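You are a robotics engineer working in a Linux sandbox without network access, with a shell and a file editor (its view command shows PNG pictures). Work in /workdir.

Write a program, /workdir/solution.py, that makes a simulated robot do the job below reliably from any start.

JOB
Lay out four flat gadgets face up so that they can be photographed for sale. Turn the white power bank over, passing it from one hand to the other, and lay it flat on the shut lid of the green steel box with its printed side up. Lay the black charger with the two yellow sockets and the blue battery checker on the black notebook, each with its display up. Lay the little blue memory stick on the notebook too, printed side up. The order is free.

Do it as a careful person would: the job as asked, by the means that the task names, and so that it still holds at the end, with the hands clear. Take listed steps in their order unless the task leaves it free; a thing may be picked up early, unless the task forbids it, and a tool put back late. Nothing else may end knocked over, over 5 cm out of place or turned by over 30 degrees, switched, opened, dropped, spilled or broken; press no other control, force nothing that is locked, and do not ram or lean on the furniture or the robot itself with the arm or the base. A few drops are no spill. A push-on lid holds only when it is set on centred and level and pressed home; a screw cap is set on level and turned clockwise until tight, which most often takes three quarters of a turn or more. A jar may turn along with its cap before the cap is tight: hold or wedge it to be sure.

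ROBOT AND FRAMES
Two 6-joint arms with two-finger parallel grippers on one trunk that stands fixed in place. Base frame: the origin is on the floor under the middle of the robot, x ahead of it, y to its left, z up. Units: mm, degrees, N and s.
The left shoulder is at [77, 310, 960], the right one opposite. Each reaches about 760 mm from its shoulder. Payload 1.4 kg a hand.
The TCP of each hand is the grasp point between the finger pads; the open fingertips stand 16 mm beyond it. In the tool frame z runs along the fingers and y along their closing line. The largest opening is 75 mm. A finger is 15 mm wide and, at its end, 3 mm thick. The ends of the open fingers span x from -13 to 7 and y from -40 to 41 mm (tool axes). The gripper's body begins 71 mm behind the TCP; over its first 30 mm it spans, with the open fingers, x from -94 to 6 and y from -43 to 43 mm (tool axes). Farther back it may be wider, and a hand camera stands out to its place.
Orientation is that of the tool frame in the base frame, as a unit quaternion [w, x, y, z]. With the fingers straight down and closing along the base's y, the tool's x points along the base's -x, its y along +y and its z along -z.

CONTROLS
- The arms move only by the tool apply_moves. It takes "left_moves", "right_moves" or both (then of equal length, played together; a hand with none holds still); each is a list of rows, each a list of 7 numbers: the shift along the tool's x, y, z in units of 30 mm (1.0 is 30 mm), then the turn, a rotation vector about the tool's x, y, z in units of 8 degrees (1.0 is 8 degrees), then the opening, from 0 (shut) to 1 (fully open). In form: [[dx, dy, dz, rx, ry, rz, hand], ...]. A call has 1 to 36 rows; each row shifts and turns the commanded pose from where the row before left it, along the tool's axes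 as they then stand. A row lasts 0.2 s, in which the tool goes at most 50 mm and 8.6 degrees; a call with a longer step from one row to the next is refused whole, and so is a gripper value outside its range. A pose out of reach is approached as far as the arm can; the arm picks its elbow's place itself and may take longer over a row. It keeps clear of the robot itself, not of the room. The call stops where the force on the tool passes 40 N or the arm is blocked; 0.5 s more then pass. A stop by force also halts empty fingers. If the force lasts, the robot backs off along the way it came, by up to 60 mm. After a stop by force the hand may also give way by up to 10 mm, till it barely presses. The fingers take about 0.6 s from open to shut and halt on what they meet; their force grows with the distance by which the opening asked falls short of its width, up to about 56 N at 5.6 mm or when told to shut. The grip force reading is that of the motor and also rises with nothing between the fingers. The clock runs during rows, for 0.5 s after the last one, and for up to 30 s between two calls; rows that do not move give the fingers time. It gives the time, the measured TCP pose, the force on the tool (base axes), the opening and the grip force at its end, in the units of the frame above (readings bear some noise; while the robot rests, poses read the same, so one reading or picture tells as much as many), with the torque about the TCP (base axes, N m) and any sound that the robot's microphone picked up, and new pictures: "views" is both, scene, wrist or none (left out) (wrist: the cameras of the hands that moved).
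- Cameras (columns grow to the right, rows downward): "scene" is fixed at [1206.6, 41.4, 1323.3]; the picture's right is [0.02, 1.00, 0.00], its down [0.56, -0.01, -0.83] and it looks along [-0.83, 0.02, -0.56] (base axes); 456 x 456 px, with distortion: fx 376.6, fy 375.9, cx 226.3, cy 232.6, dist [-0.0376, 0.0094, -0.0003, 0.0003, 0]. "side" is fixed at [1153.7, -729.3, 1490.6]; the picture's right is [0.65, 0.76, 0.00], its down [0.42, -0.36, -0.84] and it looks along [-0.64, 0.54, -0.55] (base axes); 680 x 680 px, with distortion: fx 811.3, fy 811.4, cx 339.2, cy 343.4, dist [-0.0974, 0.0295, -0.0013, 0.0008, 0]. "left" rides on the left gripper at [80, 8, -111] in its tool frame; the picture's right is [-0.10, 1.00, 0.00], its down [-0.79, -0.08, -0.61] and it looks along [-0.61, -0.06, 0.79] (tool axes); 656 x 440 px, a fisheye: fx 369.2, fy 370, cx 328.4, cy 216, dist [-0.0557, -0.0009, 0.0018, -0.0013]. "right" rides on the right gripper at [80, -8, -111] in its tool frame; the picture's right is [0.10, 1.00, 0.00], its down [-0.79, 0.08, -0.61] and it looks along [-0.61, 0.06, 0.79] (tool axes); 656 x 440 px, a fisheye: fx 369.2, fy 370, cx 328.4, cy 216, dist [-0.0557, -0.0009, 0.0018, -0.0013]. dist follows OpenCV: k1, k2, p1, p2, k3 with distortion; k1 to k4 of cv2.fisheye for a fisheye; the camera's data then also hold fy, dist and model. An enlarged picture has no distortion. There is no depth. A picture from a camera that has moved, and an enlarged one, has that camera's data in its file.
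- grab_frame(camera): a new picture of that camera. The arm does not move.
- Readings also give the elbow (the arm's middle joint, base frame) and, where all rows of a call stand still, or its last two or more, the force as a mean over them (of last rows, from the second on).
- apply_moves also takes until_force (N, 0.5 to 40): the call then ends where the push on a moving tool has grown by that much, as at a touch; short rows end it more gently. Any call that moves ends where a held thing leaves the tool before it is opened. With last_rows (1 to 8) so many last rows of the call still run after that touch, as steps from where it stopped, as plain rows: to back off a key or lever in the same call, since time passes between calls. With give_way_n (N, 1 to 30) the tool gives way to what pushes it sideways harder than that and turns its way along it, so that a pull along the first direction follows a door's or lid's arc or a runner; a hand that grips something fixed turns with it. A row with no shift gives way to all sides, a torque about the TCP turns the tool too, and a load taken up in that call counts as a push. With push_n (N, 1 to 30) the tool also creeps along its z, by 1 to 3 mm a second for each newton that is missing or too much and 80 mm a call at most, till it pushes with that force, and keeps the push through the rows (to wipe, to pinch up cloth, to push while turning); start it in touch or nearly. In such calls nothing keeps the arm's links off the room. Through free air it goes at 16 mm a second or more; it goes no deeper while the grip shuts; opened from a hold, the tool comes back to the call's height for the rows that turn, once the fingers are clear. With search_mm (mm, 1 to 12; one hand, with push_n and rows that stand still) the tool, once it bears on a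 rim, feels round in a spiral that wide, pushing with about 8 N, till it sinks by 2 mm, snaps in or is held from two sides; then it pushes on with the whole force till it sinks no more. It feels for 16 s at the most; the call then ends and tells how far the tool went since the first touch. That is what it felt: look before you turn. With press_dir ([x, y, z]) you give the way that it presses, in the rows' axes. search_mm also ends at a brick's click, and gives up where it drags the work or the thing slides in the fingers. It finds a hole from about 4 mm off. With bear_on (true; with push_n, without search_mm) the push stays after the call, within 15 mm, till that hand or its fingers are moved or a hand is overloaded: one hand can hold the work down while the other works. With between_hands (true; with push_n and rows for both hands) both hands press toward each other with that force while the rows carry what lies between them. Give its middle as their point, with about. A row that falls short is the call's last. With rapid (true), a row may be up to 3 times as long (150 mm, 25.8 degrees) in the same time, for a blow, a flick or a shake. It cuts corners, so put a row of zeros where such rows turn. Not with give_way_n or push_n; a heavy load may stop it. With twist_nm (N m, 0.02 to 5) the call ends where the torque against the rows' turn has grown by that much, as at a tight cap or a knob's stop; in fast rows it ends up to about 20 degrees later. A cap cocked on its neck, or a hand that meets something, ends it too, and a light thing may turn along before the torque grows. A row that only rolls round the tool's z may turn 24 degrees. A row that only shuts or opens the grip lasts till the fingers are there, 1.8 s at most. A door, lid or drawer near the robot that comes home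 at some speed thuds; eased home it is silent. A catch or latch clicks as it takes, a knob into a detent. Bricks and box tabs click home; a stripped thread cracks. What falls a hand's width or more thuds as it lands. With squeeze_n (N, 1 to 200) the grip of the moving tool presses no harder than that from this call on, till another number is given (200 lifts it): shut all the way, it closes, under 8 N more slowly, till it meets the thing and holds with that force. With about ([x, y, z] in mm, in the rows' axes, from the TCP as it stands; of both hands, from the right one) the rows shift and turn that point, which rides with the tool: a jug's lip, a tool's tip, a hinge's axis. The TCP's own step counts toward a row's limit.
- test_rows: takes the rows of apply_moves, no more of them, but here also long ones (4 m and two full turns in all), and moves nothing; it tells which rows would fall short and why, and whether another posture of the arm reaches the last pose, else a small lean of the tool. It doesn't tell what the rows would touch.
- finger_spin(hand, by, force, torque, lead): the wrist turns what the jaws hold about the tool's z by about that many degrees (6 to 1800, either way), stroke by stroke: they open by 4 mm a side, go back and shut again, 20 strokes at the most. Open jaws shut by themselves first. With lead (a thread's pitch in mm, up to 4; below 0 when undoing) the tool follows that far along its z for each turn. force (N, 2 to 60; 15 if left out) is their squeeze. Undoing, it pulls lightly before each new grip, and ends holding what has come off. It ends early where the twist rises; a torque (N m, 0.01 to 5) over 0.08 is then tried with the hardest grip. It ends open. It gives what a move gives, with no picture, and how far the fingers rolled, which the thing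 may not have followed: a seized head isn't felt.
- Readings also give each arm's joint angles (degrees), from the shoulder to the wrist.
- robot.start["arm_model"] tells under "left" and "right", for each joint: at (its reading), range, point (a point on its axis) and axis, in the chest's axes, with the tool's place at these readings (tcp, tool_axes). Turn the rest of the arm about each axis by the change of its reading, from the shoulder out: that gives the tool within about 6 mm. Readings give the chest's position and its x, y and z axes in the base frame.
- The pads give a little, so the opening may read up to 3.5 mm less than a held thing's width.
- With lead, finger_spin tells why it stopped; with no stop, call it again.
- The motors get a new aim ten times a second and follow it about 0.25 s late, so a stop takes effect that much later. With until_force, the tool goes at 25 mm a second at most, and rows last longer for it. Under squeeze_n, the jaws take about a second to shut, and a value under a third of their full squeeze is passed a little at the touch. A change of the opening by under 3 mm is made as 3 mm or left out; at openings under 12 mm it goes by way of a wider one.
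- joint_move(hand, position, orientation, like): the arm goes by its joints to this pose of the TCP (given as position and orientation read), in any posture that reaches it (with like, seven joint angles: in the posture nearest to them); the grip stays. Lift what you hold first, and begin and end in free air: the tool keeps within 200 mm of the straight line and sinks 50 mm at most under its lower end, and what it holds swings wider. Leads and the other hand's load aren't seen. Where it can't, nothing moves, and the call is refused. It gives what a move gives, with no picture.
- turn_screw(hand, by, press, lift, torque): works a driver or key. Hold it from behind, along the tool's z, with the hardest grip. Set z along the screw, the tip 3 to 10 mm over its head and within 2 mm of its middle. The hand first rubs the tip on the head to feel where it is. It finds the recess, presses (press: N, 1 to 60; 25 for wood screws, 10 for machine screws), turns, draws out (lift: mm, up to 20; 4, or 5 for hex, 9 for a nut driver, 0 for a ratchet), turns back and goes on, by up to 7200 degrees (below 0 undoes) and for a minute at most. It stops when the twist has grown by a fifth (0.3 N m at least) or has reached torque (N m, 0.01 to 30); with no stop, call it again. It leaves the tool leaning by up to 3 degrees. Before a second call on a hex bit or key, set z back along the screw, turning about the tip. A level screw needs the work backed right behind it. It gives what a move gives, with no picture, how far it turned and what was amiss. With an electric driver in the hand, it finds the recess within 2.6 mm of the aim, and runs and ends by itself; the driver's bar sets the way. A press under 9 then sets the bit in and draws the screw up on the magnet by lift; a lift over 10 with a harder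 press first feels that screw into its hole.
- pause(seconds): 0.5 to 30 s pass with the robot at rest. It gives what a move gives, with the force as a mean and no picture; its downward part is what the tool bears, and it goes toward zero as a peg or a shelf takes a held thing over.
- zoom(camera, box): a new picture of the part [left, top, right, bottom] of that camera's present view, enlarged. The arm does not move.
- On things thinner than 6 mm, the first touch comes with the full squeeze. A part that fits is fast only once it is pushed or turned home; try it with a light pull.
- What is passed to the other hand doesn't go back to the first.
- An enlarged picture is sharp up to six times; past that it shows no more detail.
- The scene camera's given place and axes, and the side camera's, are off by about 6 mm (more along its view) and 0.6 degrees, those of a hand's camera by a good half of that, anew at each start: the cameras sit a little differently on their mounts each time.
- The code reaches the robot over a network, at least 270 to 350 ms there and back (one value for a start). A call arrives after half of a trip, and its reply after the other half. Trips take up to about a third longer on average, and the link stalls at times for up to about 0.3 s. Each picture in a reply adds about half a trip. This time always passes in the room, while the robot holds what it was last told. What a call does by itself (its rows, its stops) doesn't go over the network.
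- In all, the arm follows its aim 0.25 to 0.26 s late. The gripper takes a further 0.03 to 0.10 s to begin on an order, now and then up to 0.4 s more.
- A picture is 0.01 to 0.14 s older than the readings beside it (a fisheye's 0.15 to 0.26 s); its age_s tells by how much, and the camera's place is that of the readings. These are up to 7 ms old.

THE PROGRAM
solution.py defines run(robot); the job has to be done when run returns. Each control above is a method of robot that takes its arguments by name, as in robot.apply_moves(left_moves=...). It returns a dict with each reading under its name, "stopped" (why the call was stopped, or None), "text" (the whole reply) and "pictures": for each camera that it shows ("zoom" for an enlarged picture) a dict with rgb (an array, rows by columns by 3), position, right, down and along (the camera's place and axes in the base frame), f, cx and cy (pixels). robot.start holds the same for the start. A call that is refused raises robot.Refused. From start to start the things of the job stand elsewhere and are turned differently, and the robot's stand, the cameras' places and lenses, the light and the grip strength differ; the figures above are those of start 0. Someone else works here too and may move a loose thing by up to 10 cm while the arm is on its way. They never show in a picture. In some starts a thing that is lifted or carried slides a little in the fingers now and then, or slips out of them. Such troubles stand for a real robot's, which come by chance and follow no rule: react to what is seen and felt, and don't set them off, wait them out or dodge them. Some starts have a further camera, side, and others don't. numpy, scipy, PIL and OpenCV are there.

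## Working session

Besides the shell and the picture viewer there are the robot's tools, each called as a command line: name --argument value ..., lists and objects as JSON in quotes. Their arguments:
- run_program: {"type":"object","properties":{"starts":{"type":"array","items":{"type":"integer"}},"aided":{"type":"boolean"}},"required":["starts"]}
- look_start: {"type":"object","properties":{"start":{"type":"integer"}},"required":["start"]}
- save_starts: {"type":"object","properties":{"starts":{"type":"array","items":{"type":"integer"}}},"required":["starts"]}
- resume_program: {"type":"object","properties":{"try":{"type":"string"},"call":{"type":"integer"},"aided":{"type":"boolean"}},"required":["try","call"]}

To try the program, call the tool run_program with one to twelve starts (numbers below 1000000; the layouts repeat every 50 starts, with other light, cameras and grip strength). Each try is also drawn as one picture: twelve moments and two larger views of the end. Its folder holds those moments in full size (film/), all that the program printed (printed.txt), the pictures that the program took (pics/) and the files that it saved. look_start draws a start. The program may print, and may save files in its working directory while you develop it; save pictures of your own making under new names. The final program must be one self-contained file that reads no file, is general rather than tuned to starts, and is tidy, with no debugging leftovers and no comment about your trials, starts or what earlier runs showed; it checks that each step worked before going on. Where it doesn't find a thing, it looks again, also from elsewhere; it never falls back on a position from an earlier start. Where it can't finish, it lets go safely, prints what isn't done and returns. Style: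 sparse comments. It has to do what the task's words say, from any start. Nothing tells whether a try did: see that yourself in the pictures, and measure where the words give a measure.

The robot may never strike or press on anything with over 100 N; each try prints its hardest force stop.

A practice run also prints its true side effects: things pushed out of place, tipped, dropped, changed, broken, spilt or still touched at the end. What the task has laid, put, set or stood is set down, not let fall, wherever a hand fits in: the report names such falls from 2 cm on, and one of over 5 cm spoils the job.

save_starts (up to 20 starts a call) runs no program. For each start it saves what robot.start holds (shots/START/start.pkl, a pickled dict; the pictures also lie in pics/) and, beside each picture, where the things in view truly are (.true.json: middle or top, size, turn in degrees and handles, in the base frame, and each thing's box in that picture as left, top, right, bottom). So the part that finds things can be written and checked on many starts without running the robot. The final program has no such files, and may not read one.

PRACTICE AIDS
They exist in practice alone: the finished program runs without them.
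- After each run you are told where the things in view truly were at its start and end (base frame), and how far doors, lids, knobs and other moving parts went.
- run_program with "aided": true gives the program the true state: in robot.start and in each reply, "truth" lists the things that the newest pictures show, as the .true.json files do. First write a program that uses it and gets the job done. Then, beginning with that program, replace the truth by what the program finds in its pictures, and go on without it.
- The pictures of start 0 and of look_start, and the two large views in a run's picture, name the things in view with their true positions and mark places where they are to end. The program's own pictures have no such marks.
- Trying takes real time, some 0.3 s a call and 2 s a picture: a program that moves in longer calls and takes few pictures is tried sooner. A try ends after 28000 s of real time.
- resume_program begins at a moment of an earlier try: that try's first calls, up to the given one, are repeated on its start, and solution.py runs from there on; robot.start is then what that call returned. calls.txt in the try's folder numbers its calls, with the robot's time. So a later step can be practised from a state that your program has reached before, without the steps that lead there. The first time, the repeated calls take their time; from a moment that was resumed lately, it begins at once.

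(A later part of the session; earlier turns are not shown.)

```bash
cd /workdir; cat > dump.py <<'E'
import json,glob,pickle,sys
names=['power bank','black dual charger','blue battery checker','usb stick','notebook','green steel battery box']
for n in names:
    print(n)
    for s in range(30):
        th={}
        for f in glob.glob(f'shots/{s}/pics/*.true.json'):
            for t in json.load(open(f))['things']: th[t['name']]=t
        t=th.get(n)
        print('  ',s,t and (t['centre'],t['size'],t['yaw'],t['tilt'],t['foot_top_z']))
for s in range(30):
    st=pickle.load(open(f'shots/{s}/start.pkl','rb'))
    th={}
    for f in glob.glob(f'shots/{s}/pics/*.true.json'):
        for t in json.load(open(f))['things']: th[t['name']]=t
    print(s,st['left_position'],st['right_position'],st['chest position'],st['pictures']['scene']['position'],st['pictures']['scene']['f'],st['pictures']['scene']['rgb'].shape,list(st['pictures']),[(k,v['centre']) for k,v in th.items() if k not in names and 'dual' not in k and 'lid' not in k])
E
python3 dump.py
```

```text
power bank
   0 ([479.0, 92.0, 728.0], [68.0, 140.0, 16.0], 87.0, 180, [720.0, 736.0])
   1 ([429.0, 142.0, 728.0], [68.0, 140.0, 16.0], 87.0, 180, [720.0, 736.0])
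   2 ([379.0, 92.0, 728.0], [68.0, 140.0, 16.0], 87.0, 180, [720.0, 736.0])
   3 ([429.0, 142.0, 728.0], [68.0, 140.0, 16.0], 87.0, 180, [720.0, 736.0])
   4 ([429.0, 92.0, 728.0], [68.0, 140.0, 16.0], 87.0, 180, [720.0, 736.0])
   5 ([379.0, 42.0, 728.0], [68.0, 140.0, 16.0], 87.0, 180, [720.0, 736.0])
   6 ([429.0, 92.0, 728.0], [68.0, 140.0, 16.0], 87.0, 180, [720.0, 736.0])
   7 ([430.0, 43.0, 728.0], [68.0, 140.0, 16.0], 87.0, 180, [720.0, 736.0])
   8 ([429.0, 42.0, 728.0], [68.0, 140.0, 16.0], 87.0, 180, [720.0, 736.0])
   9 ([429.0, 92.0, 728.0], [68.0, 140.0, 16.0], 87.0, 180, [720.0, 736.0])
   10 ([379.0, 142.0, 728.0], [68.0, 140.0, 16.0], 87.0, 180, [720.0, 736.0])
   11 ([431.0, 155.0, 728.0], [68.0, 140.0, 16.0], 75.0, 180, [720.0, 736.0])
   12 ([389.0, 52.0, 728.0], [68.0, 140.0, 16.0], 72.0, 180, [720.0, 736.0])
   13 ([429.0, 142.0, 728.0], [68.0, 140.0, 16.0], 87.0, 180, [720.0, 736.0])
   14 ([429.0, 92.0, 728.0], [68.0, 140.0, 16.0], 87.0, 180, [720.0, 736.0])
   15 ([374.0, 153.0, 737.0], [68.0, 140.0, 16.0], 84.0, 163, [720.0, 755.0])
   16 ([379.0, 42.0, 728.0], [68.0, 140.0, 16.0], 87.0, 180, [720.0, 736.0])
   17 ([475.0, 120.0, 728.0], [68.0, 140.0, 16.0], 105.0, 180, [720.0, 736.0])
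   18 ([379.0, 92.0, 728.0], [68.0, 140.0, 16.0], 87.0, 180, [720.0, 736.0])
   19 ([379.0, 42.0, 728.0], [68.0, 140.0, 16.0], 87.0, 180, [720.0, 736.0])
   20 ([431.0, 54.0, 728.0], [68.0, 140.0, 16.0], 107.0, 180, [720.0, 736.0])
   21 ([430.0, 99.0, 728.0], [68.0, 140.0, 16.0], 81.0, 180, [720.0, 736.0])
   22 ([429.0, 92.0, 728.0], [68.0, 140.0, 16.0], 87.0, 180, [720.0, 736.0])
   23 ([479.0, 142.0, 728.0], [68.0, 140.0, 16.0], 87.0, 180, [720.0, 736.0])
   24 ([429.0, 142.0, 728.0], [68.0, 140.0, 16.0], 87.0, 180, [720.0, 736.0])
   25 ([479.0, 42.0, 728.0], [68.0, 140.0, 16.0], 87.0, 180, [720.0, 736.0])
   26 ([479.0, 142.0, 728.0], [68.0, 140.0, 16.0], 87.0, 180, [720.0, 736.0])
   27 ([379.0, 42.0, 728.0], [68.0, 140.0, 16.0], 87.0, 180, [720.0, 736.0])
   28 ([429.0, 42.0, 728.0], [68.0, 140.0, 16.0], 87.0, 180, [720.0, 736.0])
   29 ([479.0, 92.0, 728.0], [68.0, 140.0, 16.0], 87.0, 180, [720.0, 736.0])
black dual charger
   0 ([397.0, -281.0, 736.0], [106.0, 62.0, 33.0], 29.0, 0, [720.0, 753.0])
   1 ([366.0, -285.0, 736.0], [106.0, 62.0, 33.0], 40.0, 0, [720.0, 753.0])
   2 ([305.0, -196.0, 736.0], [106.0, 62.0, 33.0], 160.0, 0, [720.0, 753.0])
   3 ([353.0, -165.0, 736.0], [106.0, 62.0, 33.0], 167.0, 0, [720.0, 753.0])
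   4 ([318.0, -269.0, 736.0], [106.0, 62.0, 33.0], 61.0, 0, [720.0, 753.0])
   5 ([257.0, -255.0, 736.0], [106.0, 62.0, 33.0], -48.0, 0, [720.0, 753.0])
   6 ([367.0, -241.0, 736.0], [106.0, 62.0, 33.0], -58.0, 0, [720.0, 753.0])
   7 ([318.0, -284.0, 736.0], [106.0, 62.0, 33.0], -170.0, 0, [720.0, 753.0])
   8 ([332.0, -327.0, 736.0], [106.0, 62.0, 33.0], -90.0, 0, [720.0, 753.0])
   9 ([312.0, -221.0, 736.0], [106.0, 62.0, 33.0], -80.0, 0, [720.0, 753.0])
   10 ([251.0, -269.0, 736.0], [106.0, 62.0, 33.0], 171.0, 0, [720.0, 753.0])
   11 ([307.0, -224.0, 736.0], [106.0, 62.0, 33.0], -167.0, 0, [720.0, 753.0])
   12 ([263.0, -273.0, 736.0], [106.0, 62.0, 33.0], 142.0, 0, [720.0, 753.0])
   13 ([309.0, -210.0, 736.0], [106.0, 62.0, 33.0], -109.0, 0, [720.0, 753.0])
   14 ([335.0, -170.0, 736.0], [106.0, 62.0, 33.0], 141.0, 0, [720.0, 753.0])
   15 ([242.0, -207.0, 736.0], [106.0, 62.0, 33.0], 87.0, 0, [720.0, 753.0])
   16 ([299.0, -350.0, 736.0], [106.0, 62.0, 33.0], 128.0, 0, [720.0, 753.0])
   17 ([342.0, -118.0, 736.0], [106.0, 62.0, 33.0], 103.0, 0, [720.0, 753.0])
   18 ([257.0, -249.0, 736.0], [106.0, 62.0, 33.0], 29.0, 0, [720.0, 753.0])
   19 ([317.0, -238.0, 736.0], [106.0, 62.0, 33.0], -77.0, 0, [720.0, 753.0])
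   20 ([307.0, -284.0, 736.0], [106.0, 62.0, 33.0], 158.0, 0, [720.0, 753.0])
   21 ([346.0, -120.0, 736.0], [106.0, 62.0, 33.0], -11.0, 0, [720.0, 753.0])
   22 ([320.0, -337.0, 736.0], [106.0, 62.0, 33.0], -15.0, 0, [720.0, 753.0])
   23 ([412.0, -117.0, 736.0], [106.0, 62.0, 33.0], 116.0, 0, [720.0, 753.0])
   24 ([355.0, -156.0, 736.0], [106.0, 62.0, 33.0], -36.0, 0, [720.0, 753.0])
   25 ([343.0, -178.0, 736.0], [106.0, 62.0, 33.0], 80.0, 0, [720.0, 753.0])
   26 ([482.0, -116.0, 736.0], [106.0, 62.0, 33.0], -19.0, 0, [720.0, 753.0])
   27 ([260.0, -301.0, 736.0], [106.0, 62.0, 33.0], 137.0, 0, [720.0, 753.0])
   28 ([317.0, -232.0, 736.0], [106.0, 62.0, 33.0], -81.0, 0, [720.0, 753.0])
   29 ([362.0, -178.0, 736.0], [106.0, 62.0, 33.0], 56.0, 0, [720.0, 753.0])
blue battery checker
   0 ([376.0, 11.0, 729.0], [84.0, 50.0, 18.0], 127.0, 0, [720.0, 738.0])
   1 ([298.0, 55.0, 729.0], [84.0, 50.0, 18.0], 121.0, 0, [720.0, 738.0])
   2 ([263.0, -33.0, 729.0], [84.0, 50.0, 18.0], -123.0, 0, [720.0, 738.0])
   3 ([385.0, -64.0, 729.0], [84.0, 50.0, 18.0], -104.0, 0, [720.0, 738.0])
   4 ([309.0, -1.0, 729.0], [84.0, 50.0, 18.0], -129.0, 0, [720.0, 738.0])
   5 ([291.0, -136.0, 729.0], [84.0, 50.0, 18.0], 16.0, 0, [720.0, 738.0])
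   6 ([345.0, -81.0, 729.0], [84.0, 50.0, 18.0], 20.0, 0, [720.0, 738.0])
   7 ([321.0, -12.0, 729.0], [84.0, 50.0, 18.0], 57.0, 0, [720.0, 738.0])
   8 ([326.0, -34.0, 729.0], [84.0, 50.0, 18.0], 8.0, 0, [720.0, 738.0])
   9 ([370.0, 12.0, 729.0], [84.0, 50.0, 18.0], 169.0, 0, [720.0, 738.0])
   10 ([249.0, -127.0, 729.0], [84.0, 50.0, 18.0], -90.0, 0, [720.0, 738.0])
   11 ([346.0, 92.0, 729.0], [84.0, 50.0, 18.0], -119.0, 0, [720.0, 738.0])
   12 ([306.0, 5.0, 729.0], [84.0, 50.0, 18.0], 159.0, 0, [720.0, 738.0])
   13 ([445.0, 68.0, 729.0], [84.0, 50.0, 18.0], 175.0, 0, [720.0, 738.0])
   14 ([341.0, 21.0, 729.0], [84.0, 50.0, 18.0], -117.0, 0, [720.0, 738.0])
   15 ([292.0, 103.0, 729.0], [84.0, 50.0, 18.0], 180.0, 0, [720.0, 738.0])
   16 ([312.0, -95.0, 729.0], [84.0, 50.0, 18.0], 173.0, 0, [720.0, 738.0])
   17 ([502.0, 39.0, 729.0], [84.0, 50.0, 18.0], -46.0, 0, [720.0, 738.0])
   18 ([281.0, 2.0, 729.0], [84.0, 50.0, 18.0], -170.0, 0, [720.0, 738.0])
   19 ([308.0, -80.0, 729.0], [84.0, 50.0, 18.0], -108.0, 0, [720.0, 738.0])
   20 ([472.0, -23.0, 729.0], [84.0, 50.0, 18.0], -42.0, 0, [720.0, 738.0])
   21 ([345.0, 36.0, 729.0], [84.0, 50.0, 18.0], -167.0, 0, [720.0, 738.0])
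   22 ([363.0, -75.0, 729.0], [84.0, 50.0, 18.0], 37.0, 0, [720.0, 738.0])
   23 ([377.0, 74.0, 729.0], [84.0, 50.0, 18.0], 46.0, 0, [720.0, 738.0])
   24 ([354.0, 71.0, 729.0], [84.0, 50.0, 18.0], 173.0, 0, [720.0, 738.0])
   25 ([394.0, -63.0, 729.0], [84.0, 50.0, 18.0], 168.0, 0, [720.0, 738.0])
   26 ([424.0, 63.0, 729.0], [84.0, 50.0, 18.0], -7.0, 0, [720.0, 738.0])
   27 ([292.0, -179.0, 729.0], [84.0, 50.0, 18.0], -121.0, 0, [720.0, 738.0])
   28 ([302.0, 7.0, 729.0], [84.0, 50.0, 18.0], 26.0, 0, [720.0, 738.0])
   29 ([430.0, -27.0, 729.0], [84.0, 50.0, 18.0], 114.0, 0, [720.0, 738.0])
usb stick
   0 ([508.0, -292.0, 724.0], [58.0, 18.0, 9.0], -22.0, 0, [720.0, 729.0])
   1 ([390.0, -96.0, 724.0], [58.0, 18.0, 9.0], 104.0, 0, [720.0, 729.0])
   2 ([372.0, -377.0, 724.0], [58.0, 18.0, 9.0], 150.0, 0, [720.0, 729.0])
   3 ([502.0, -332.0, 724.0], [58.0, 18.0, 9.0], -87.0, 0, [720.0, 729.0])
   4 ([408.0, -366.0, 724.0], [58.0, 18.0, 9.0], -155.0, 0, [720.0, 729.0])
   5 ([394.0, -320.0, 724.0], [58.0, 18.0, 9.0], 95.0, 0, [720.0, 729.0])
   6 ([478.0, -392.0, 724.0], [58.0, 18.0, 9.0], -24.0, 0, [720.0, 729.0])
   7 ([454.0, -332.0, 724.0], [58.0, 18.0, 9.0], 165.0, 0, [720.0, 729.0])
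   8 ([416.0, -419.0, 724.0], [58.0, 18.0, 9.0], -8.0, 0, [720.0, 729.0])
   9 ([479.0, -401.0, 724.0], [58.0, 18.0, 9.0], -25.0, 0, [720.0, 729.0])
   10 ([378.0, -289.0, 724.0], [58.0, 18.0, 9.0], 4.0, 0, [720.0, 729.0])
   11 ([428.0, -307.0, 724.0], [58.0, 18.0, 9.0], -124.0, 0, [720.0, 729.0])
   12 ([386.0, -262.0, 724.0], [58.0, 18.0, 9.0], -178.0, 0, [720.0, 729.0])
   13 ([444.0, -275.0, 724.0], [58.0, 18.0, 9.0], -146.0, 0, [720.0, 729.0])
   14 ([373.0, -320.0, 724.0], [58.0, 18.0, 9.0], -176.0, 0, [720.0, 729.0])
   15 ([356.0, -195.0, 724.0], [58.0, 18.0, 9.0], 7.0, 0, [720.0, 729.0])
   16 ([403.0, -430.0, 724.0], [58.0, 18.0, 9.0], 95.0, 0, [720.0, 729.0])
   17 ([397.0, -320.0, 724.0], [58.0, 18.0, 9.0], 5.0, 0, [720.0, 729.0])
   18 ([343.0, -385.0, 724.0], [58.0, 18.0, 9.0], 140.0, 0, [720.0, 729.0])
   19 ([356.0, -343.0, 724.0], [58.0, 18.0, 9.0], -144.0, 0, [720.0, 729.0])
   20 ([397.0, -401.0, 724.0], [58.0, 18.0, 9.0], -116.0, 0, [720.0, 729.0])
   21 ([411.0, -346.0, 724.0], [58.0, 18.0, 9.0], -179.0, 0, [720.0, 729.0])
   22 ([469.0, -326.0, 724.0], [58.0, 18.0, 9.0], 21.0, 0, [720.0, 729.0])
   23 ([450.0, -287.0, 724.0], [58.0, 18.0, 9.0], -105.0, 0, [720.0, 729.0])
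   24 ([444.0, -349.0, 724.0], [58.0, 18.0, 9.0], -76.0, 0, [720.0, 729.0])
   25 ([401.0, -376.0, 724.0], [58.0, 18.0, 9.0], 88.0, 0, [720.0, 729.0])
   26 ([538.0, -259.0, 724.0], [58.0, 18.0, 9.0], -45.0, 0, [720.0, 729.0])
   27 ([387.0, -306.0, 724.0], [58.0, 18.0, 9.0], 130.0, 0, [720.0, 729.0])
   28 ([430.0, -428.0, 724.0], [58.0, 18.0, 9.0], 153.0, 0, [720.0, 729.0])
   29 ([460.0, -323.0, 724.0], [58.0, 18.0, 9.0], -68.0, 0, [720.0, 729.0])
notebook
   0 ([583.0, -80.0, 726.0], [155.0, 210.0, 13.0], -98.0, 0, [720.0, 733.0])
   1 ([660.0, -8.0, 726.0], [155.0, 210.0, 13.0], -105.0, 0, [720.0, 733.0])
   2 ([591.0, -62.0, 726.0], [155.0, 210.0, 13.0], -1.0, 0, [720.0, 733.0])
   3 ([577.0, -16.0, 726.0], [155.0, 210.0, 13.0], 93.0, 0, [720.0, 733.0])
   4 ([587.0, -102.0, 726.0], [155.0, 210.0, 13.0], 82.0, 0, [720.0, 733.0])
   5 ([476.0, -105.0, 726.0], [155.0, 210.0, 13.0], -81.0, 0, [720.0, 733.0])
   6 ([576.0, -83.0, 726.0], [155.0, 210.0, 13.0], -7.0, 0, [720.0, 733.0])
   7 ([579.0, -136.0, 726.0], [155.0, 210.0, 13.0], 0.0, 0, [720.0, 733.0])
   8 ([657.0, -121.0, 726.0], [155.0, 210.0, 13.0], -74.0, 0, [720.0, 733.0])
   9 ([553.0, -85.0, 726.0], [155.0, 210.0, 13.0], -84.0, 0, [720.0, 733.0])
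   10 ([485.0, -13.0, 726.0], [155.0, 210.0, 13.0], -96.0, 0, [720.0, 733.0])
   11 ([601.0, -19.0, 726.0], [155.0, 210.0, 13.0], 8.0, 0, [720.0, 733.0])
   12 ([514.0, -122.0, 726.0], [155.0, 210.0, 13.0], -70.0, 0, [720.0, 733.0])
   13 ([600.0, -61.0, 726.0], [155.0, 210.0, 13.0], 90.0, 0, [720.0, 733.0])
   14 ([540.0, -120.0, 726.0], [155.0, 210.0, 13.0], -90.0, 0, [720.0, 733.0])
   15 ([586.0, -55.0, 726.0], [155.0, 210.0, 13.0], 92.0, 0, [720.0, 733.0])
   16 ([541.0, -97.0, 726.0], [155.0, 210.0, 13.0], -79.0, 0, [720.0, 733.0])
   17 ([590.0, -120.0, 726.0], [155.0, 210.0, 13.0], -90.0, 0, [720.0, 733.0])
   18 ([510.0, -46.0, 726.0], [155.0, 210.0, 13.0], 86.0, 0, [720.0, 733.0])
   19 ([479.0, -143.0, 726.0], [155.0, 210.0, 13.0], 89.0, 0, [720.0, 733.0])
   20 ([540.0, -170.0, 726.0], [155.0, 210.0, 13.0], -90.0, 0, [720.0, 733.0])
   21 ([575.0, -72.0, 726.0], [155.0, 210.0, 13.0], -61.0, 0, [720.0, 733.0])
   22 ([575.0, -77.0, 726.0], [155.0, 210.0, 13.0], -86.0, 0, [720.0, 733.0])
   23 ([668.0, -68.0, 726.0], [155.0, 210.0, 13.0], -90.0, 0, [720.0, 733.0])
   24 ([524.0, 0.0, 726.0], [155.0, 210.0, 13.0], -92.0, 0, [720.0, 733.0])
   25 ([639.0, -144.0, 726.0], [155.0, 210.0, 13.0], 102.0, 0, [720.0, 733.0])
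   26 ([682.0, -25.0, 726.0], [155.0, 210.0, 13.0], -95.0, 0, [720.0, 733.0])
   27 ([599.0, -155.0, 726.0], [155.0, 210.0, 13.0], 95.0, 0, [720.0, 733.0])
   28 ([567.0, -131.0, 726.0], [155.0, 210.0, 13.0], -98.0, 0, [720.0, 733.0])
   29 ([625.0, -62.0, 726.0], [155.0, 210.0, 13.0], 71.0, 0, [720.0, 733.0])
green steel battery box
   0 ([470.0, 244.0, 757.0], [236.0, 172.0, 74.0], 0.0, 0, [720.0, 793.0])
   1 ([420.0, 294.0, 757.0], [236.0, 172.0, 74.0], 0.0, 0, [720.0, 793.0])
   2 ([370.0, 244.0, 757.0], [236.0, 172.0, 74.0], 0.0, 0, [720.0, 793.0])
   3 ([420.0, 294.0, 757.0], [236.0, 172.0, 74.0], 0.0, 0, [720.0, 793.0])
   4 ([420.0, 244.0, 757.0], [236.0, 172.0, 74.0], 0.0, 0, [720.0, 793.0])
   5 ([370.0, 194.0, 757.0], [236.0, 172.0, 74.0], 0.0, 0, [720.0, 793.0])
   6 ([420.0, 244.0, 757.0], [236.0, 172.0, 74.0], 0.0, 0, [720.0, 793.0])
   7 ([420.0, 194.0, 757.0], [236.0, 172.0, 74.0], 0.0, 0, [720.0, 793.0])
   8 ([420.0, 194.0, 757.0], [236.0, 172.0, 74.0], 0.0, 0, [720.0, 793.0])
   9 ([420.0, 244.0, 757.0], [236.0, 172.0, 74.0], 0.0, 0, [720.0, 793.0])
   10 ([370.0, 294.0, 757.0], [236.0, 172.0, 74.0], 0.0, 0, [720.0, 793.0])
   11 ([420.0, 294.0, 757.0], [236.0, 172.0, 74.0], 0.0, 0, [720.0, 793.0])
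   12 ([370.0, 194.0, 757.0], [236.0, 172.0, 74.0], 0.0, 0, [720.0, 793.0])
   13 ([420.0, 294.0, 757.0], [236.0, 172.0, 74.0], 0.0, 0, [720.0, 793.0])
   14 ([420.0, 244.0, 757.0], [236.0, 172.0, 74.0], 0.0, 0, [720.0, 793.0])
   15 ([370.0, 294.0, 757.0], [236.0, 172.0, 74.0], 0.0, 0, [720.0, 793.0])
   16 ([370.0, 194.0, 757.0], [236.0, 172.0, 74.0], 0.0, 0, [720.0, 793.0])
   17 ([470.0, 244.0, 757.0], [236.0, 172.0, 74.0], 0.0, 0, [720.0, 793.0])
   18 ([370.0, 244.0, 757.0], [236.0, 172.0, 74.0], 0.0, 0, [720.0, 793.0])
   19 ([370.0, 194.0, 757.0], [236.0, 172.0, 74.0], 0.0, 0, [720.0, 793.0])
   20 ([420.0, 194.0, 757.0], [236.0, 172.0, 74.0], 0.0, 0, [720.0, 793.0])
   21 ([420.0, 244.0, 757.0], [236.0, 172.0, 74.0], 0.0, 0, [720.0, 793.0])
   22 ([420.0, 244.0, 757.0], [236.0, 172.0, 74.0], 0.0, 0, [720.0, 793.0])
   23 ([470.0, 294.0, 757.0], [236.0, 172.0, 74.0], 0.0, 0, [720.0, 793.0])
   24 ([420.0, 294.0, 757.0], [236.0, 172.0, 74.0], 0.0, 0, [720.0, 793.0])
   25 ([470.0, 194.0, 757.0], [236.0, 172.0, 74.0], 0.0, 0, [720.0, 793.0])
   26 ([470.0, 294.0, 757.0], [236.0, 172.0, 74.0], 0.0, 0, [720.0, 793.0])
   27 None
   28 ([420.0, 194.0, 757.0], [236.0, 172.0, 74.0], 0.0, 0, [720.0, 793.0])
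   29 ([470.0, 244.0, 757.0], [236.0, 172.0, 74.0], 0.0, 0, [720.0, 793.0])
0 [344.3, 501.8, 930.6] [284.2, -177.3, 997.0] [-0.2, 0.0, 960.1] [1206.6   41.4 1323.3] 376.6 (456, 456, 3) ['scene', 'right', 'left', 'side'] [('mug', [635.0, 510.0, 767.0]), ('water bottle', [635.0, 630.0, 826.0])]
1 [289.6, 168.1, 1010.1] [362.7, -154.3, 929.8] [-0.0, 0.2, 959.8] [ 949.7  366.6 1518.8] 450.4 (456, 456, 3) ['scene', 'right', 'left', 'side'] [('battery box catch', [420.0, 217.0, 799.0]), ('battery checker socket', [319.0, 67.0, 729.0]), ('steel parts dish', [605.0, -235.0, 741.0]), ('kitchen scale', [380.0, -500.0, 729.0]), ('hex key', [600.0, -380.0, 722.0])]
2 [324.0, 84.0, 963.6] [355.6, -172.5, 929.7] [0.1, 0.1, 959.9] [1001.3   19.6 1490.9] 427.0 (456, 456, 3) ['scene', 'right', 'left', 'side'] [('battery box catch', [370.0, 167.0, 799.0]), ('battery checker socket', [243.0, -19.0, 729.0]), ('steel parts dish', [555.0, -285.0, 741.0]), ('purple flight battery', [551.0, 82.0, 733.0])]
3 [387.4, 186.5, 930.1] [308.1, -127.9, 970.4] [-0.3, 0.1, 960.1] [ 529.4 -537.5 1573.4] 403.8 (456, 456, 3) ['scene', 'right', 'left', 'side'] [('battery box catch', [420.0, 217.0, 799.0]), ('battery checker socket', [361.0, -58.0, 729.0]), ('orange flight battery', [601.0, 198.0, 733.0]), ('purple flight battery', [601.0, 132.0, 733.0])]
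4 [318.2, 102.6, 970.7] [301.4, -144.4, 1005.3] [-0.0, -0.1, 960.1] [ 885.1 -150.9 1585.4] 412.4 (456, 456, 3) ['scene', 'right', 'left', 'side'] [('battery box catch', [420.0, 167.0, 799.0]), ('battery checker socket', [290.0, 15.0, 729.0]), ('purple flight battery', [601.0, 82.0, 733.0])]
5 [294.5, 413.7, 980.2] [319.3, -231.5, 974.8] [-0.0, 0.0, 960.0] [ 838.   425.  1458.7] 459.2 (456, 456, 3) ['scene', 'right', 'left', 'side'] [('battery checker socket', [298.0, -160.0, 729.0]), ('mug', [535.0, 460.0, 767.0]), ('water bottle', [535.0, 580.0, 826.0]), ('sponge', [535.0, 350.0, 736.0]), ('battery box catch', [370.0, 117.0, 799.0])]
6 [321.1, 90.8, 951.9] [300.3, -147.9, 1012.8] [0.2, 0.0, 960.0] [ 981.  -357.1 1467.9] 455.3 (456, 456, 3) ['scene', 'right', 'left', 'side'] [('battery box catch', [420.0, 167.0, 799.0]), ('battery checker socket', [353.0, -104.0, 729.0]), ('purple flight battery', [601.0, 82.0, 733.0]), ('orange flight battery', [601.0, 148.0, 733.0]), ('green flight battery', [601.0, 213.0, 733.0]), ('blue flight battery', [601.0, 279.0, 733.0]), ('purple battery lead', [681.0, 83.0, 728.0])]
7 [315.4, 106.0, 980.3] [285.0, -173.4, 1003.1] [0.1, 0.1, 959.9] [ 978.1 -129.2 1449.6] 444.1 (456, 456, 3) ['scene', 'right', 'left', 'side'] [('battery box catch', [420.0, 117.0, 799.0]), ('battery checker socket', [342.0, -26.0, 729.0]), ('orange flight battery', [601.0, 98.0, 733.0]), ('green flight battery', [601.0, 162.0, 733.0])]
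8 [370.8, 460.8, 932.4] [355.6, -220.4, 929.3] [-0.1, 0.0, 960.0] [ 918.7 -284.  1623.8] 412.7 (456, 456, 3) ['scene', 'right', 'left', 'side'] [('battery checker socket', [329.0, -58.0, 729.0]), ('mug', [585.0, 460.0, 767.0]), ('water bottle', [585.0, 580.0, 826.0]), ('sponge', [585.0, 350.0, 736.0])]
9 [278.4, 439.1, 963.9] [322.9, -227.7, 1014.3] [0.1, -0.0, 959.9] [ 997.7 -404.  1438.1] 457.9 (456, 456, 3) ['scene', 'right', 'left', 'side'] [('battery box catch', [420.0, 167.0, 799.0]), ('mug', [585.0, 510.0, 767.0]), ('sponge', [585.0, 400.0, 736.0]), ('water bottle', [585.0, 630.0, 826.0])]
10 [315.6, 105.2, 930.3] [342.1, -196.3, 962.2] [-0.1, -0.1, 959.9] [ 859.  -735.8 1649.6] 587.6 (456, 456, 3) ['scene', 'right', 'left', 'side'] [('battery box catch', [370.0, 217.0, 799.0]), ('battery checker socket', [224.0, -127.0, 729.0]), ('purple flight battery', [551.0, 132.0, 733.0]), ('orange flight battery', [551.0, 198.0, 733.0])]
11 [314.4, 108.5, 976.2] [253.1, -103.6, 1011.1] [-0.1, 0.1, 960.0] [ 902.   312.2 1457. ] 421.9 (456, 456, 3) ['scene', 'right', 'left', 'side'] [('battery box catch', [420.0, 217.0, 799.0]), ('battery checker socket', [325.0, 104.0, 729.0]), ('purple flight battery', [601.0, 132.0, 733.0])]
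12 [320.9, 88.0, 963.6] [368.6, -222.6, 950.5] [0.0, 0.2, 960.0] [1248.1 -352.8 1588.1] 587.6 (456, 456, 3) ['scene', 'right', 'left', 'side'] [('battery box catch', [370.0, 117.0, 799.0]), ('battery checker socket', [316.0, 28.0, 729.0]), ('steel parts dish', [555.0, -335.0, 741.0]), ('orange flight battery', [551.0, 98.0, 733.0])]
13 [261.5, 466.0, 981.1] [297.6, -150.9, 1008.8] [0.1, 0.1, 960.0] [1121.2  163.9 1393.4] 389.7 (456, 456, 3) ['scene', 'right', 'left', 'side'] [('battery box catch', [420.0, 217.0, 799.0]), ('mug', [585.0, 560.0, 767.0])]
14 [273.4, 446.6, 1004.3] [294.2, -159.7, 998.8] [-0.0, 0.0, 960.1] [1107.2   -3.3 1363. ] 386.0 (456, 456, 3) ['scene', 'right', 'left', 'side'] [('battery checker socket', [319.0, 32.0, 729.0]), ('battery box catch', [420.0, 167.0, 799.0]), ('mug', [585.0, 510.0, 767.0]), ('water bottle', [585.0, 630.0, 826.0]), ('sponge', [585.0, 400.0, 736.0])]
15 [334.1, 212.5, 929.7] [258.8, -80.2, 982.7] [0.1, 0.0, 959.9] [ 843.9  -87.1 1613.6] 430.1 (456, 456, 3) ['scene', 'right', 'left', 'side'] [('battery box catch', [370.0, 217.0, 799.0]), ('battery checker socket', [292.0, 127.0, 729.0]), ('orange flight battery', [551.0, 198.0, 733.0]), ('green flight battery', [551.0, 262.0, 733.0]), ('purple flight battery', [551.0, 132.0, 733.0])]
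16 [267.5, 49.4, 997.7] [283.9, -272.8, 970.1] [-0.0, 0.0, 959.9] [1369.3  124.1 1578.4] 571.4 (456, 456, 3) ['scene', 'right', 'left', 'side'] [('battery box catch', [370.0, 117.0, 799.0]), ('battery checker socket', [316.0, -71.0, 729.0]), ('steel parts dish', [555.0, -335.0, 741.0]), ('purple flight battery', [551.0, 32.0, 733.0])]
17 [269.2, 455.0, 982.0] [302.7, -142.9, 978.4] [-0.0, 0.2, 959.9] [1172.1  -75.8 1324.3] 403.3 (456, 456, 3) ['scene', 'right', 'left', 'side'] [('battery checker socket', [484.0, 23.0, 729.0]), ('battery box catch', [470.0, 167.0, 799.0]), ('mug', [635.0, 510.0, 767.0])]
18 [368.2, 143.2, 930.5] [329.9, -217.5, 987.0] [0.2, 0.0, 959.9] [1173.7 -534.4 1599. ] 587.6 (456, 456, 3) ['scene', 'right', 'left', 'side'] [('battery box catch', [370.0, 167.0, 799.0]), ('battery checker socket', [277.0, 26.0, 729.0]), ('orange flight battery', [551.0, 148.0, 733.0]), ('purple flight battery', [551.0, 82.0, 733.0])]
19 [323.2, 87.5, 929.8] [333.8, -210.2, 964.5] [0.1, 0.0, 960.1] [1273.3  370.8 1464.5] 587.6 (456, 456, 3) ['scene', 'right', 'left', 'side'] [('battery box catch', [370.0, 117.0, 799.0]), ('battery checker socket', [285.0, -72.0, 729.0]), ('orange flight battery', [551.0, 98.0, 733.0])]
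20 [290.7, 415.9, 951.6] [354.1, -299.5, 929.5] [0.2, 0.2, 960.2] [ 912.1  300.7 1535.3] 459.3 (456, 456, 3) ['scene', 'right', 'left', 'side'] [('steel parts dish', [605.0, -335.0, 741.0]), ('battery checker socket', [455.0, -41.0, 729.0])]
21 [360.7, 161.2, 930.3] [357.4, -169.7, 930.0] [0.1, -0.1, 959.9] [1110.8  104.  1843.7] 587.6 (456, 456, 3) ['scene', 'right', 'left', 'side'] [('battery box catch', [420.0, 167.0, 799.0]), ('battery checker socket', [340.0, 60.0, 729.0]), ('orange flight battery', [601.0, 148.0, 733.0]), ('green flight battery', [601.0, 212.0, 733.0])]
22 [318.9, 100.7, 930.0] [335.4, -209.2, 960.1] [-0.0, 0.0, 959.9] [ 929.5 -550.9 1306.6] 514.7 (456, 456, 3) ['scene', 'right', 'left', 'side'] [('battery box catch', [420.0, 167.0, 799.0]), ('battery checker socket', [377.0, -95.0, 729.0]), ('purple flight battery', [601.0, 82.0, 733.0]), ('orange flight battery', [601.0, 148.0, 733.0]), ('green flight battery', [601.0, 212.0, 733.0])]
23 [289.2, 167.3, 981.4] [366.8, -145.3, 930.1] [-0.1, 0.1, 960.0] [1097.3  107.1 1454.1] 452.8 (456, 456, 3) ['scene', 'right', 'left', 'side'] [('battery box catch', [470.0, 217.0, 799.0]), ('battery checker socket', [394.0, 57.0, 729.0]), ('steel parts dish', [655.0, -235.0, 741.0]), ('kitchen scale', [430.0, -500.0, 729.0])]
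24 [355.9, 168.7, 929.5] [319.2, -94.6, 929.6] [0.1, -0.2, 959.9] [1049.3 -259.7 1352.6] 412.9 (456, 456, 3) ['scene', 'right', 'left', 'side'] [('battery box catch', [420.0, 217.0, 799.0]), ('battery checker socket', [358.0, 95.0, 729.0]), ('purple flight battery', [601.0, 132.0, 733.0]), ('orange flight battery', [601.0, 198.0, 733.0]), ('green flight battery', [601.0, 263.0, 733.0])]
25 [287.1, 428.8, 999.9] [287.1, -168.3, 1000.4] [0.0, -0.2, 960.1] [1031.3 -228.5 1517.4] 385.4 (456, 456, 3) ['scene', 'right', 'left', 'side'] [('battery checker socket', [399.0, -39.0, 729.0]), ('battery box catch', [470.0, 117.0, 799.0]), ('mug', [635.0, 460.0, 767.0]), ('water bottle', [635.0, 580.0, 826.0]), ('sponge', [635.0, 350.0, 736.0])]
26 [356.7, 168.8, 929.7] [311.8, -113.7, 977.9] [-0.0, -0.0, 959.9] [1206.9 -597.6 1676.7] 587.6 (456, 456, 3) ['scene', 'right', 'left', 'side'] [('battery box catch', [470.0, 217.0, 799.0]), ('battery checker socket', [421.0, 39.0, 729.0]), ('orange flight battery', [651.0, 198.0, 733.0]), ('purple flight battery', [651.0, 132.0, 733.0]), ('green flight battery', [651.0, 262.0, 733.0]), ('blue flight battery', [651.0, 328.0, 733.0])]
27 [376.1, 445.8, 929.4] [309.3, -242.9, 989.8] [-0.0, -0.0, 959.9] [ 788.3  394.9 1633.2] 417.5 (456, 456, 3) ['scene', 'right', 'left', 'side'] [('mug', [535.0, 460.0, 767.0]), ('water bottle', [535.0, 580.0, 826.0]), ('sponge', [535.0, 350.0, 736.0]), ('battery checker socket', [271.0, -166.0, 729.0])]
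28 [289.7, 422.5, 1007.2] [318.0, -233.7, 968.5] [-0.0, -0.0, 960.0] [1008.4 -856.4 1603.1] 587.6 (456, 456, 3) ['scene', 'right', 'left', 'side'] [('battery checker socket', [313.0, -15.0, 729.0]), ('mug', [585.0, 460.0, 767.0]), ('steel parts dish', [605.0, -335.0, 741.0]), ('battery box catch', [420.0, 117.0, 799.0])]
29 [358.1, 163.2, 930.0] [292.3, -162.5, 1015.6] [0.0, 0.1, 960.0] [1075.4   73.6 1413.3] 441.3 (456, 456, 3) ['scene', 'right', 'left', 'side'] [('battery box catch', [470.0, 167.0, 799.0]), ('battery checker socket', [453.0, -18.0, 729.0]), ('orange flight battery', [651.0, 148.0, 733.0])]
```

```bash
cd /workdir; mkdir -p v; python3 -c "
import cv2,numpy as np
for k in range(3):
    ims=[cv2.imread(f'shots/{s}/pics/000_scene.png') for s in range(k*9,k*9+9)]
    ims=[cv2.resize(i,(456,456))[120:] for i in ims]
    cv2.imwrite(f'v/scenes{k}.png',np.vstack([np.hstack(ims[i*3:i*3+3]) for i in range(3)]))
"
```

```text
(no output)
```

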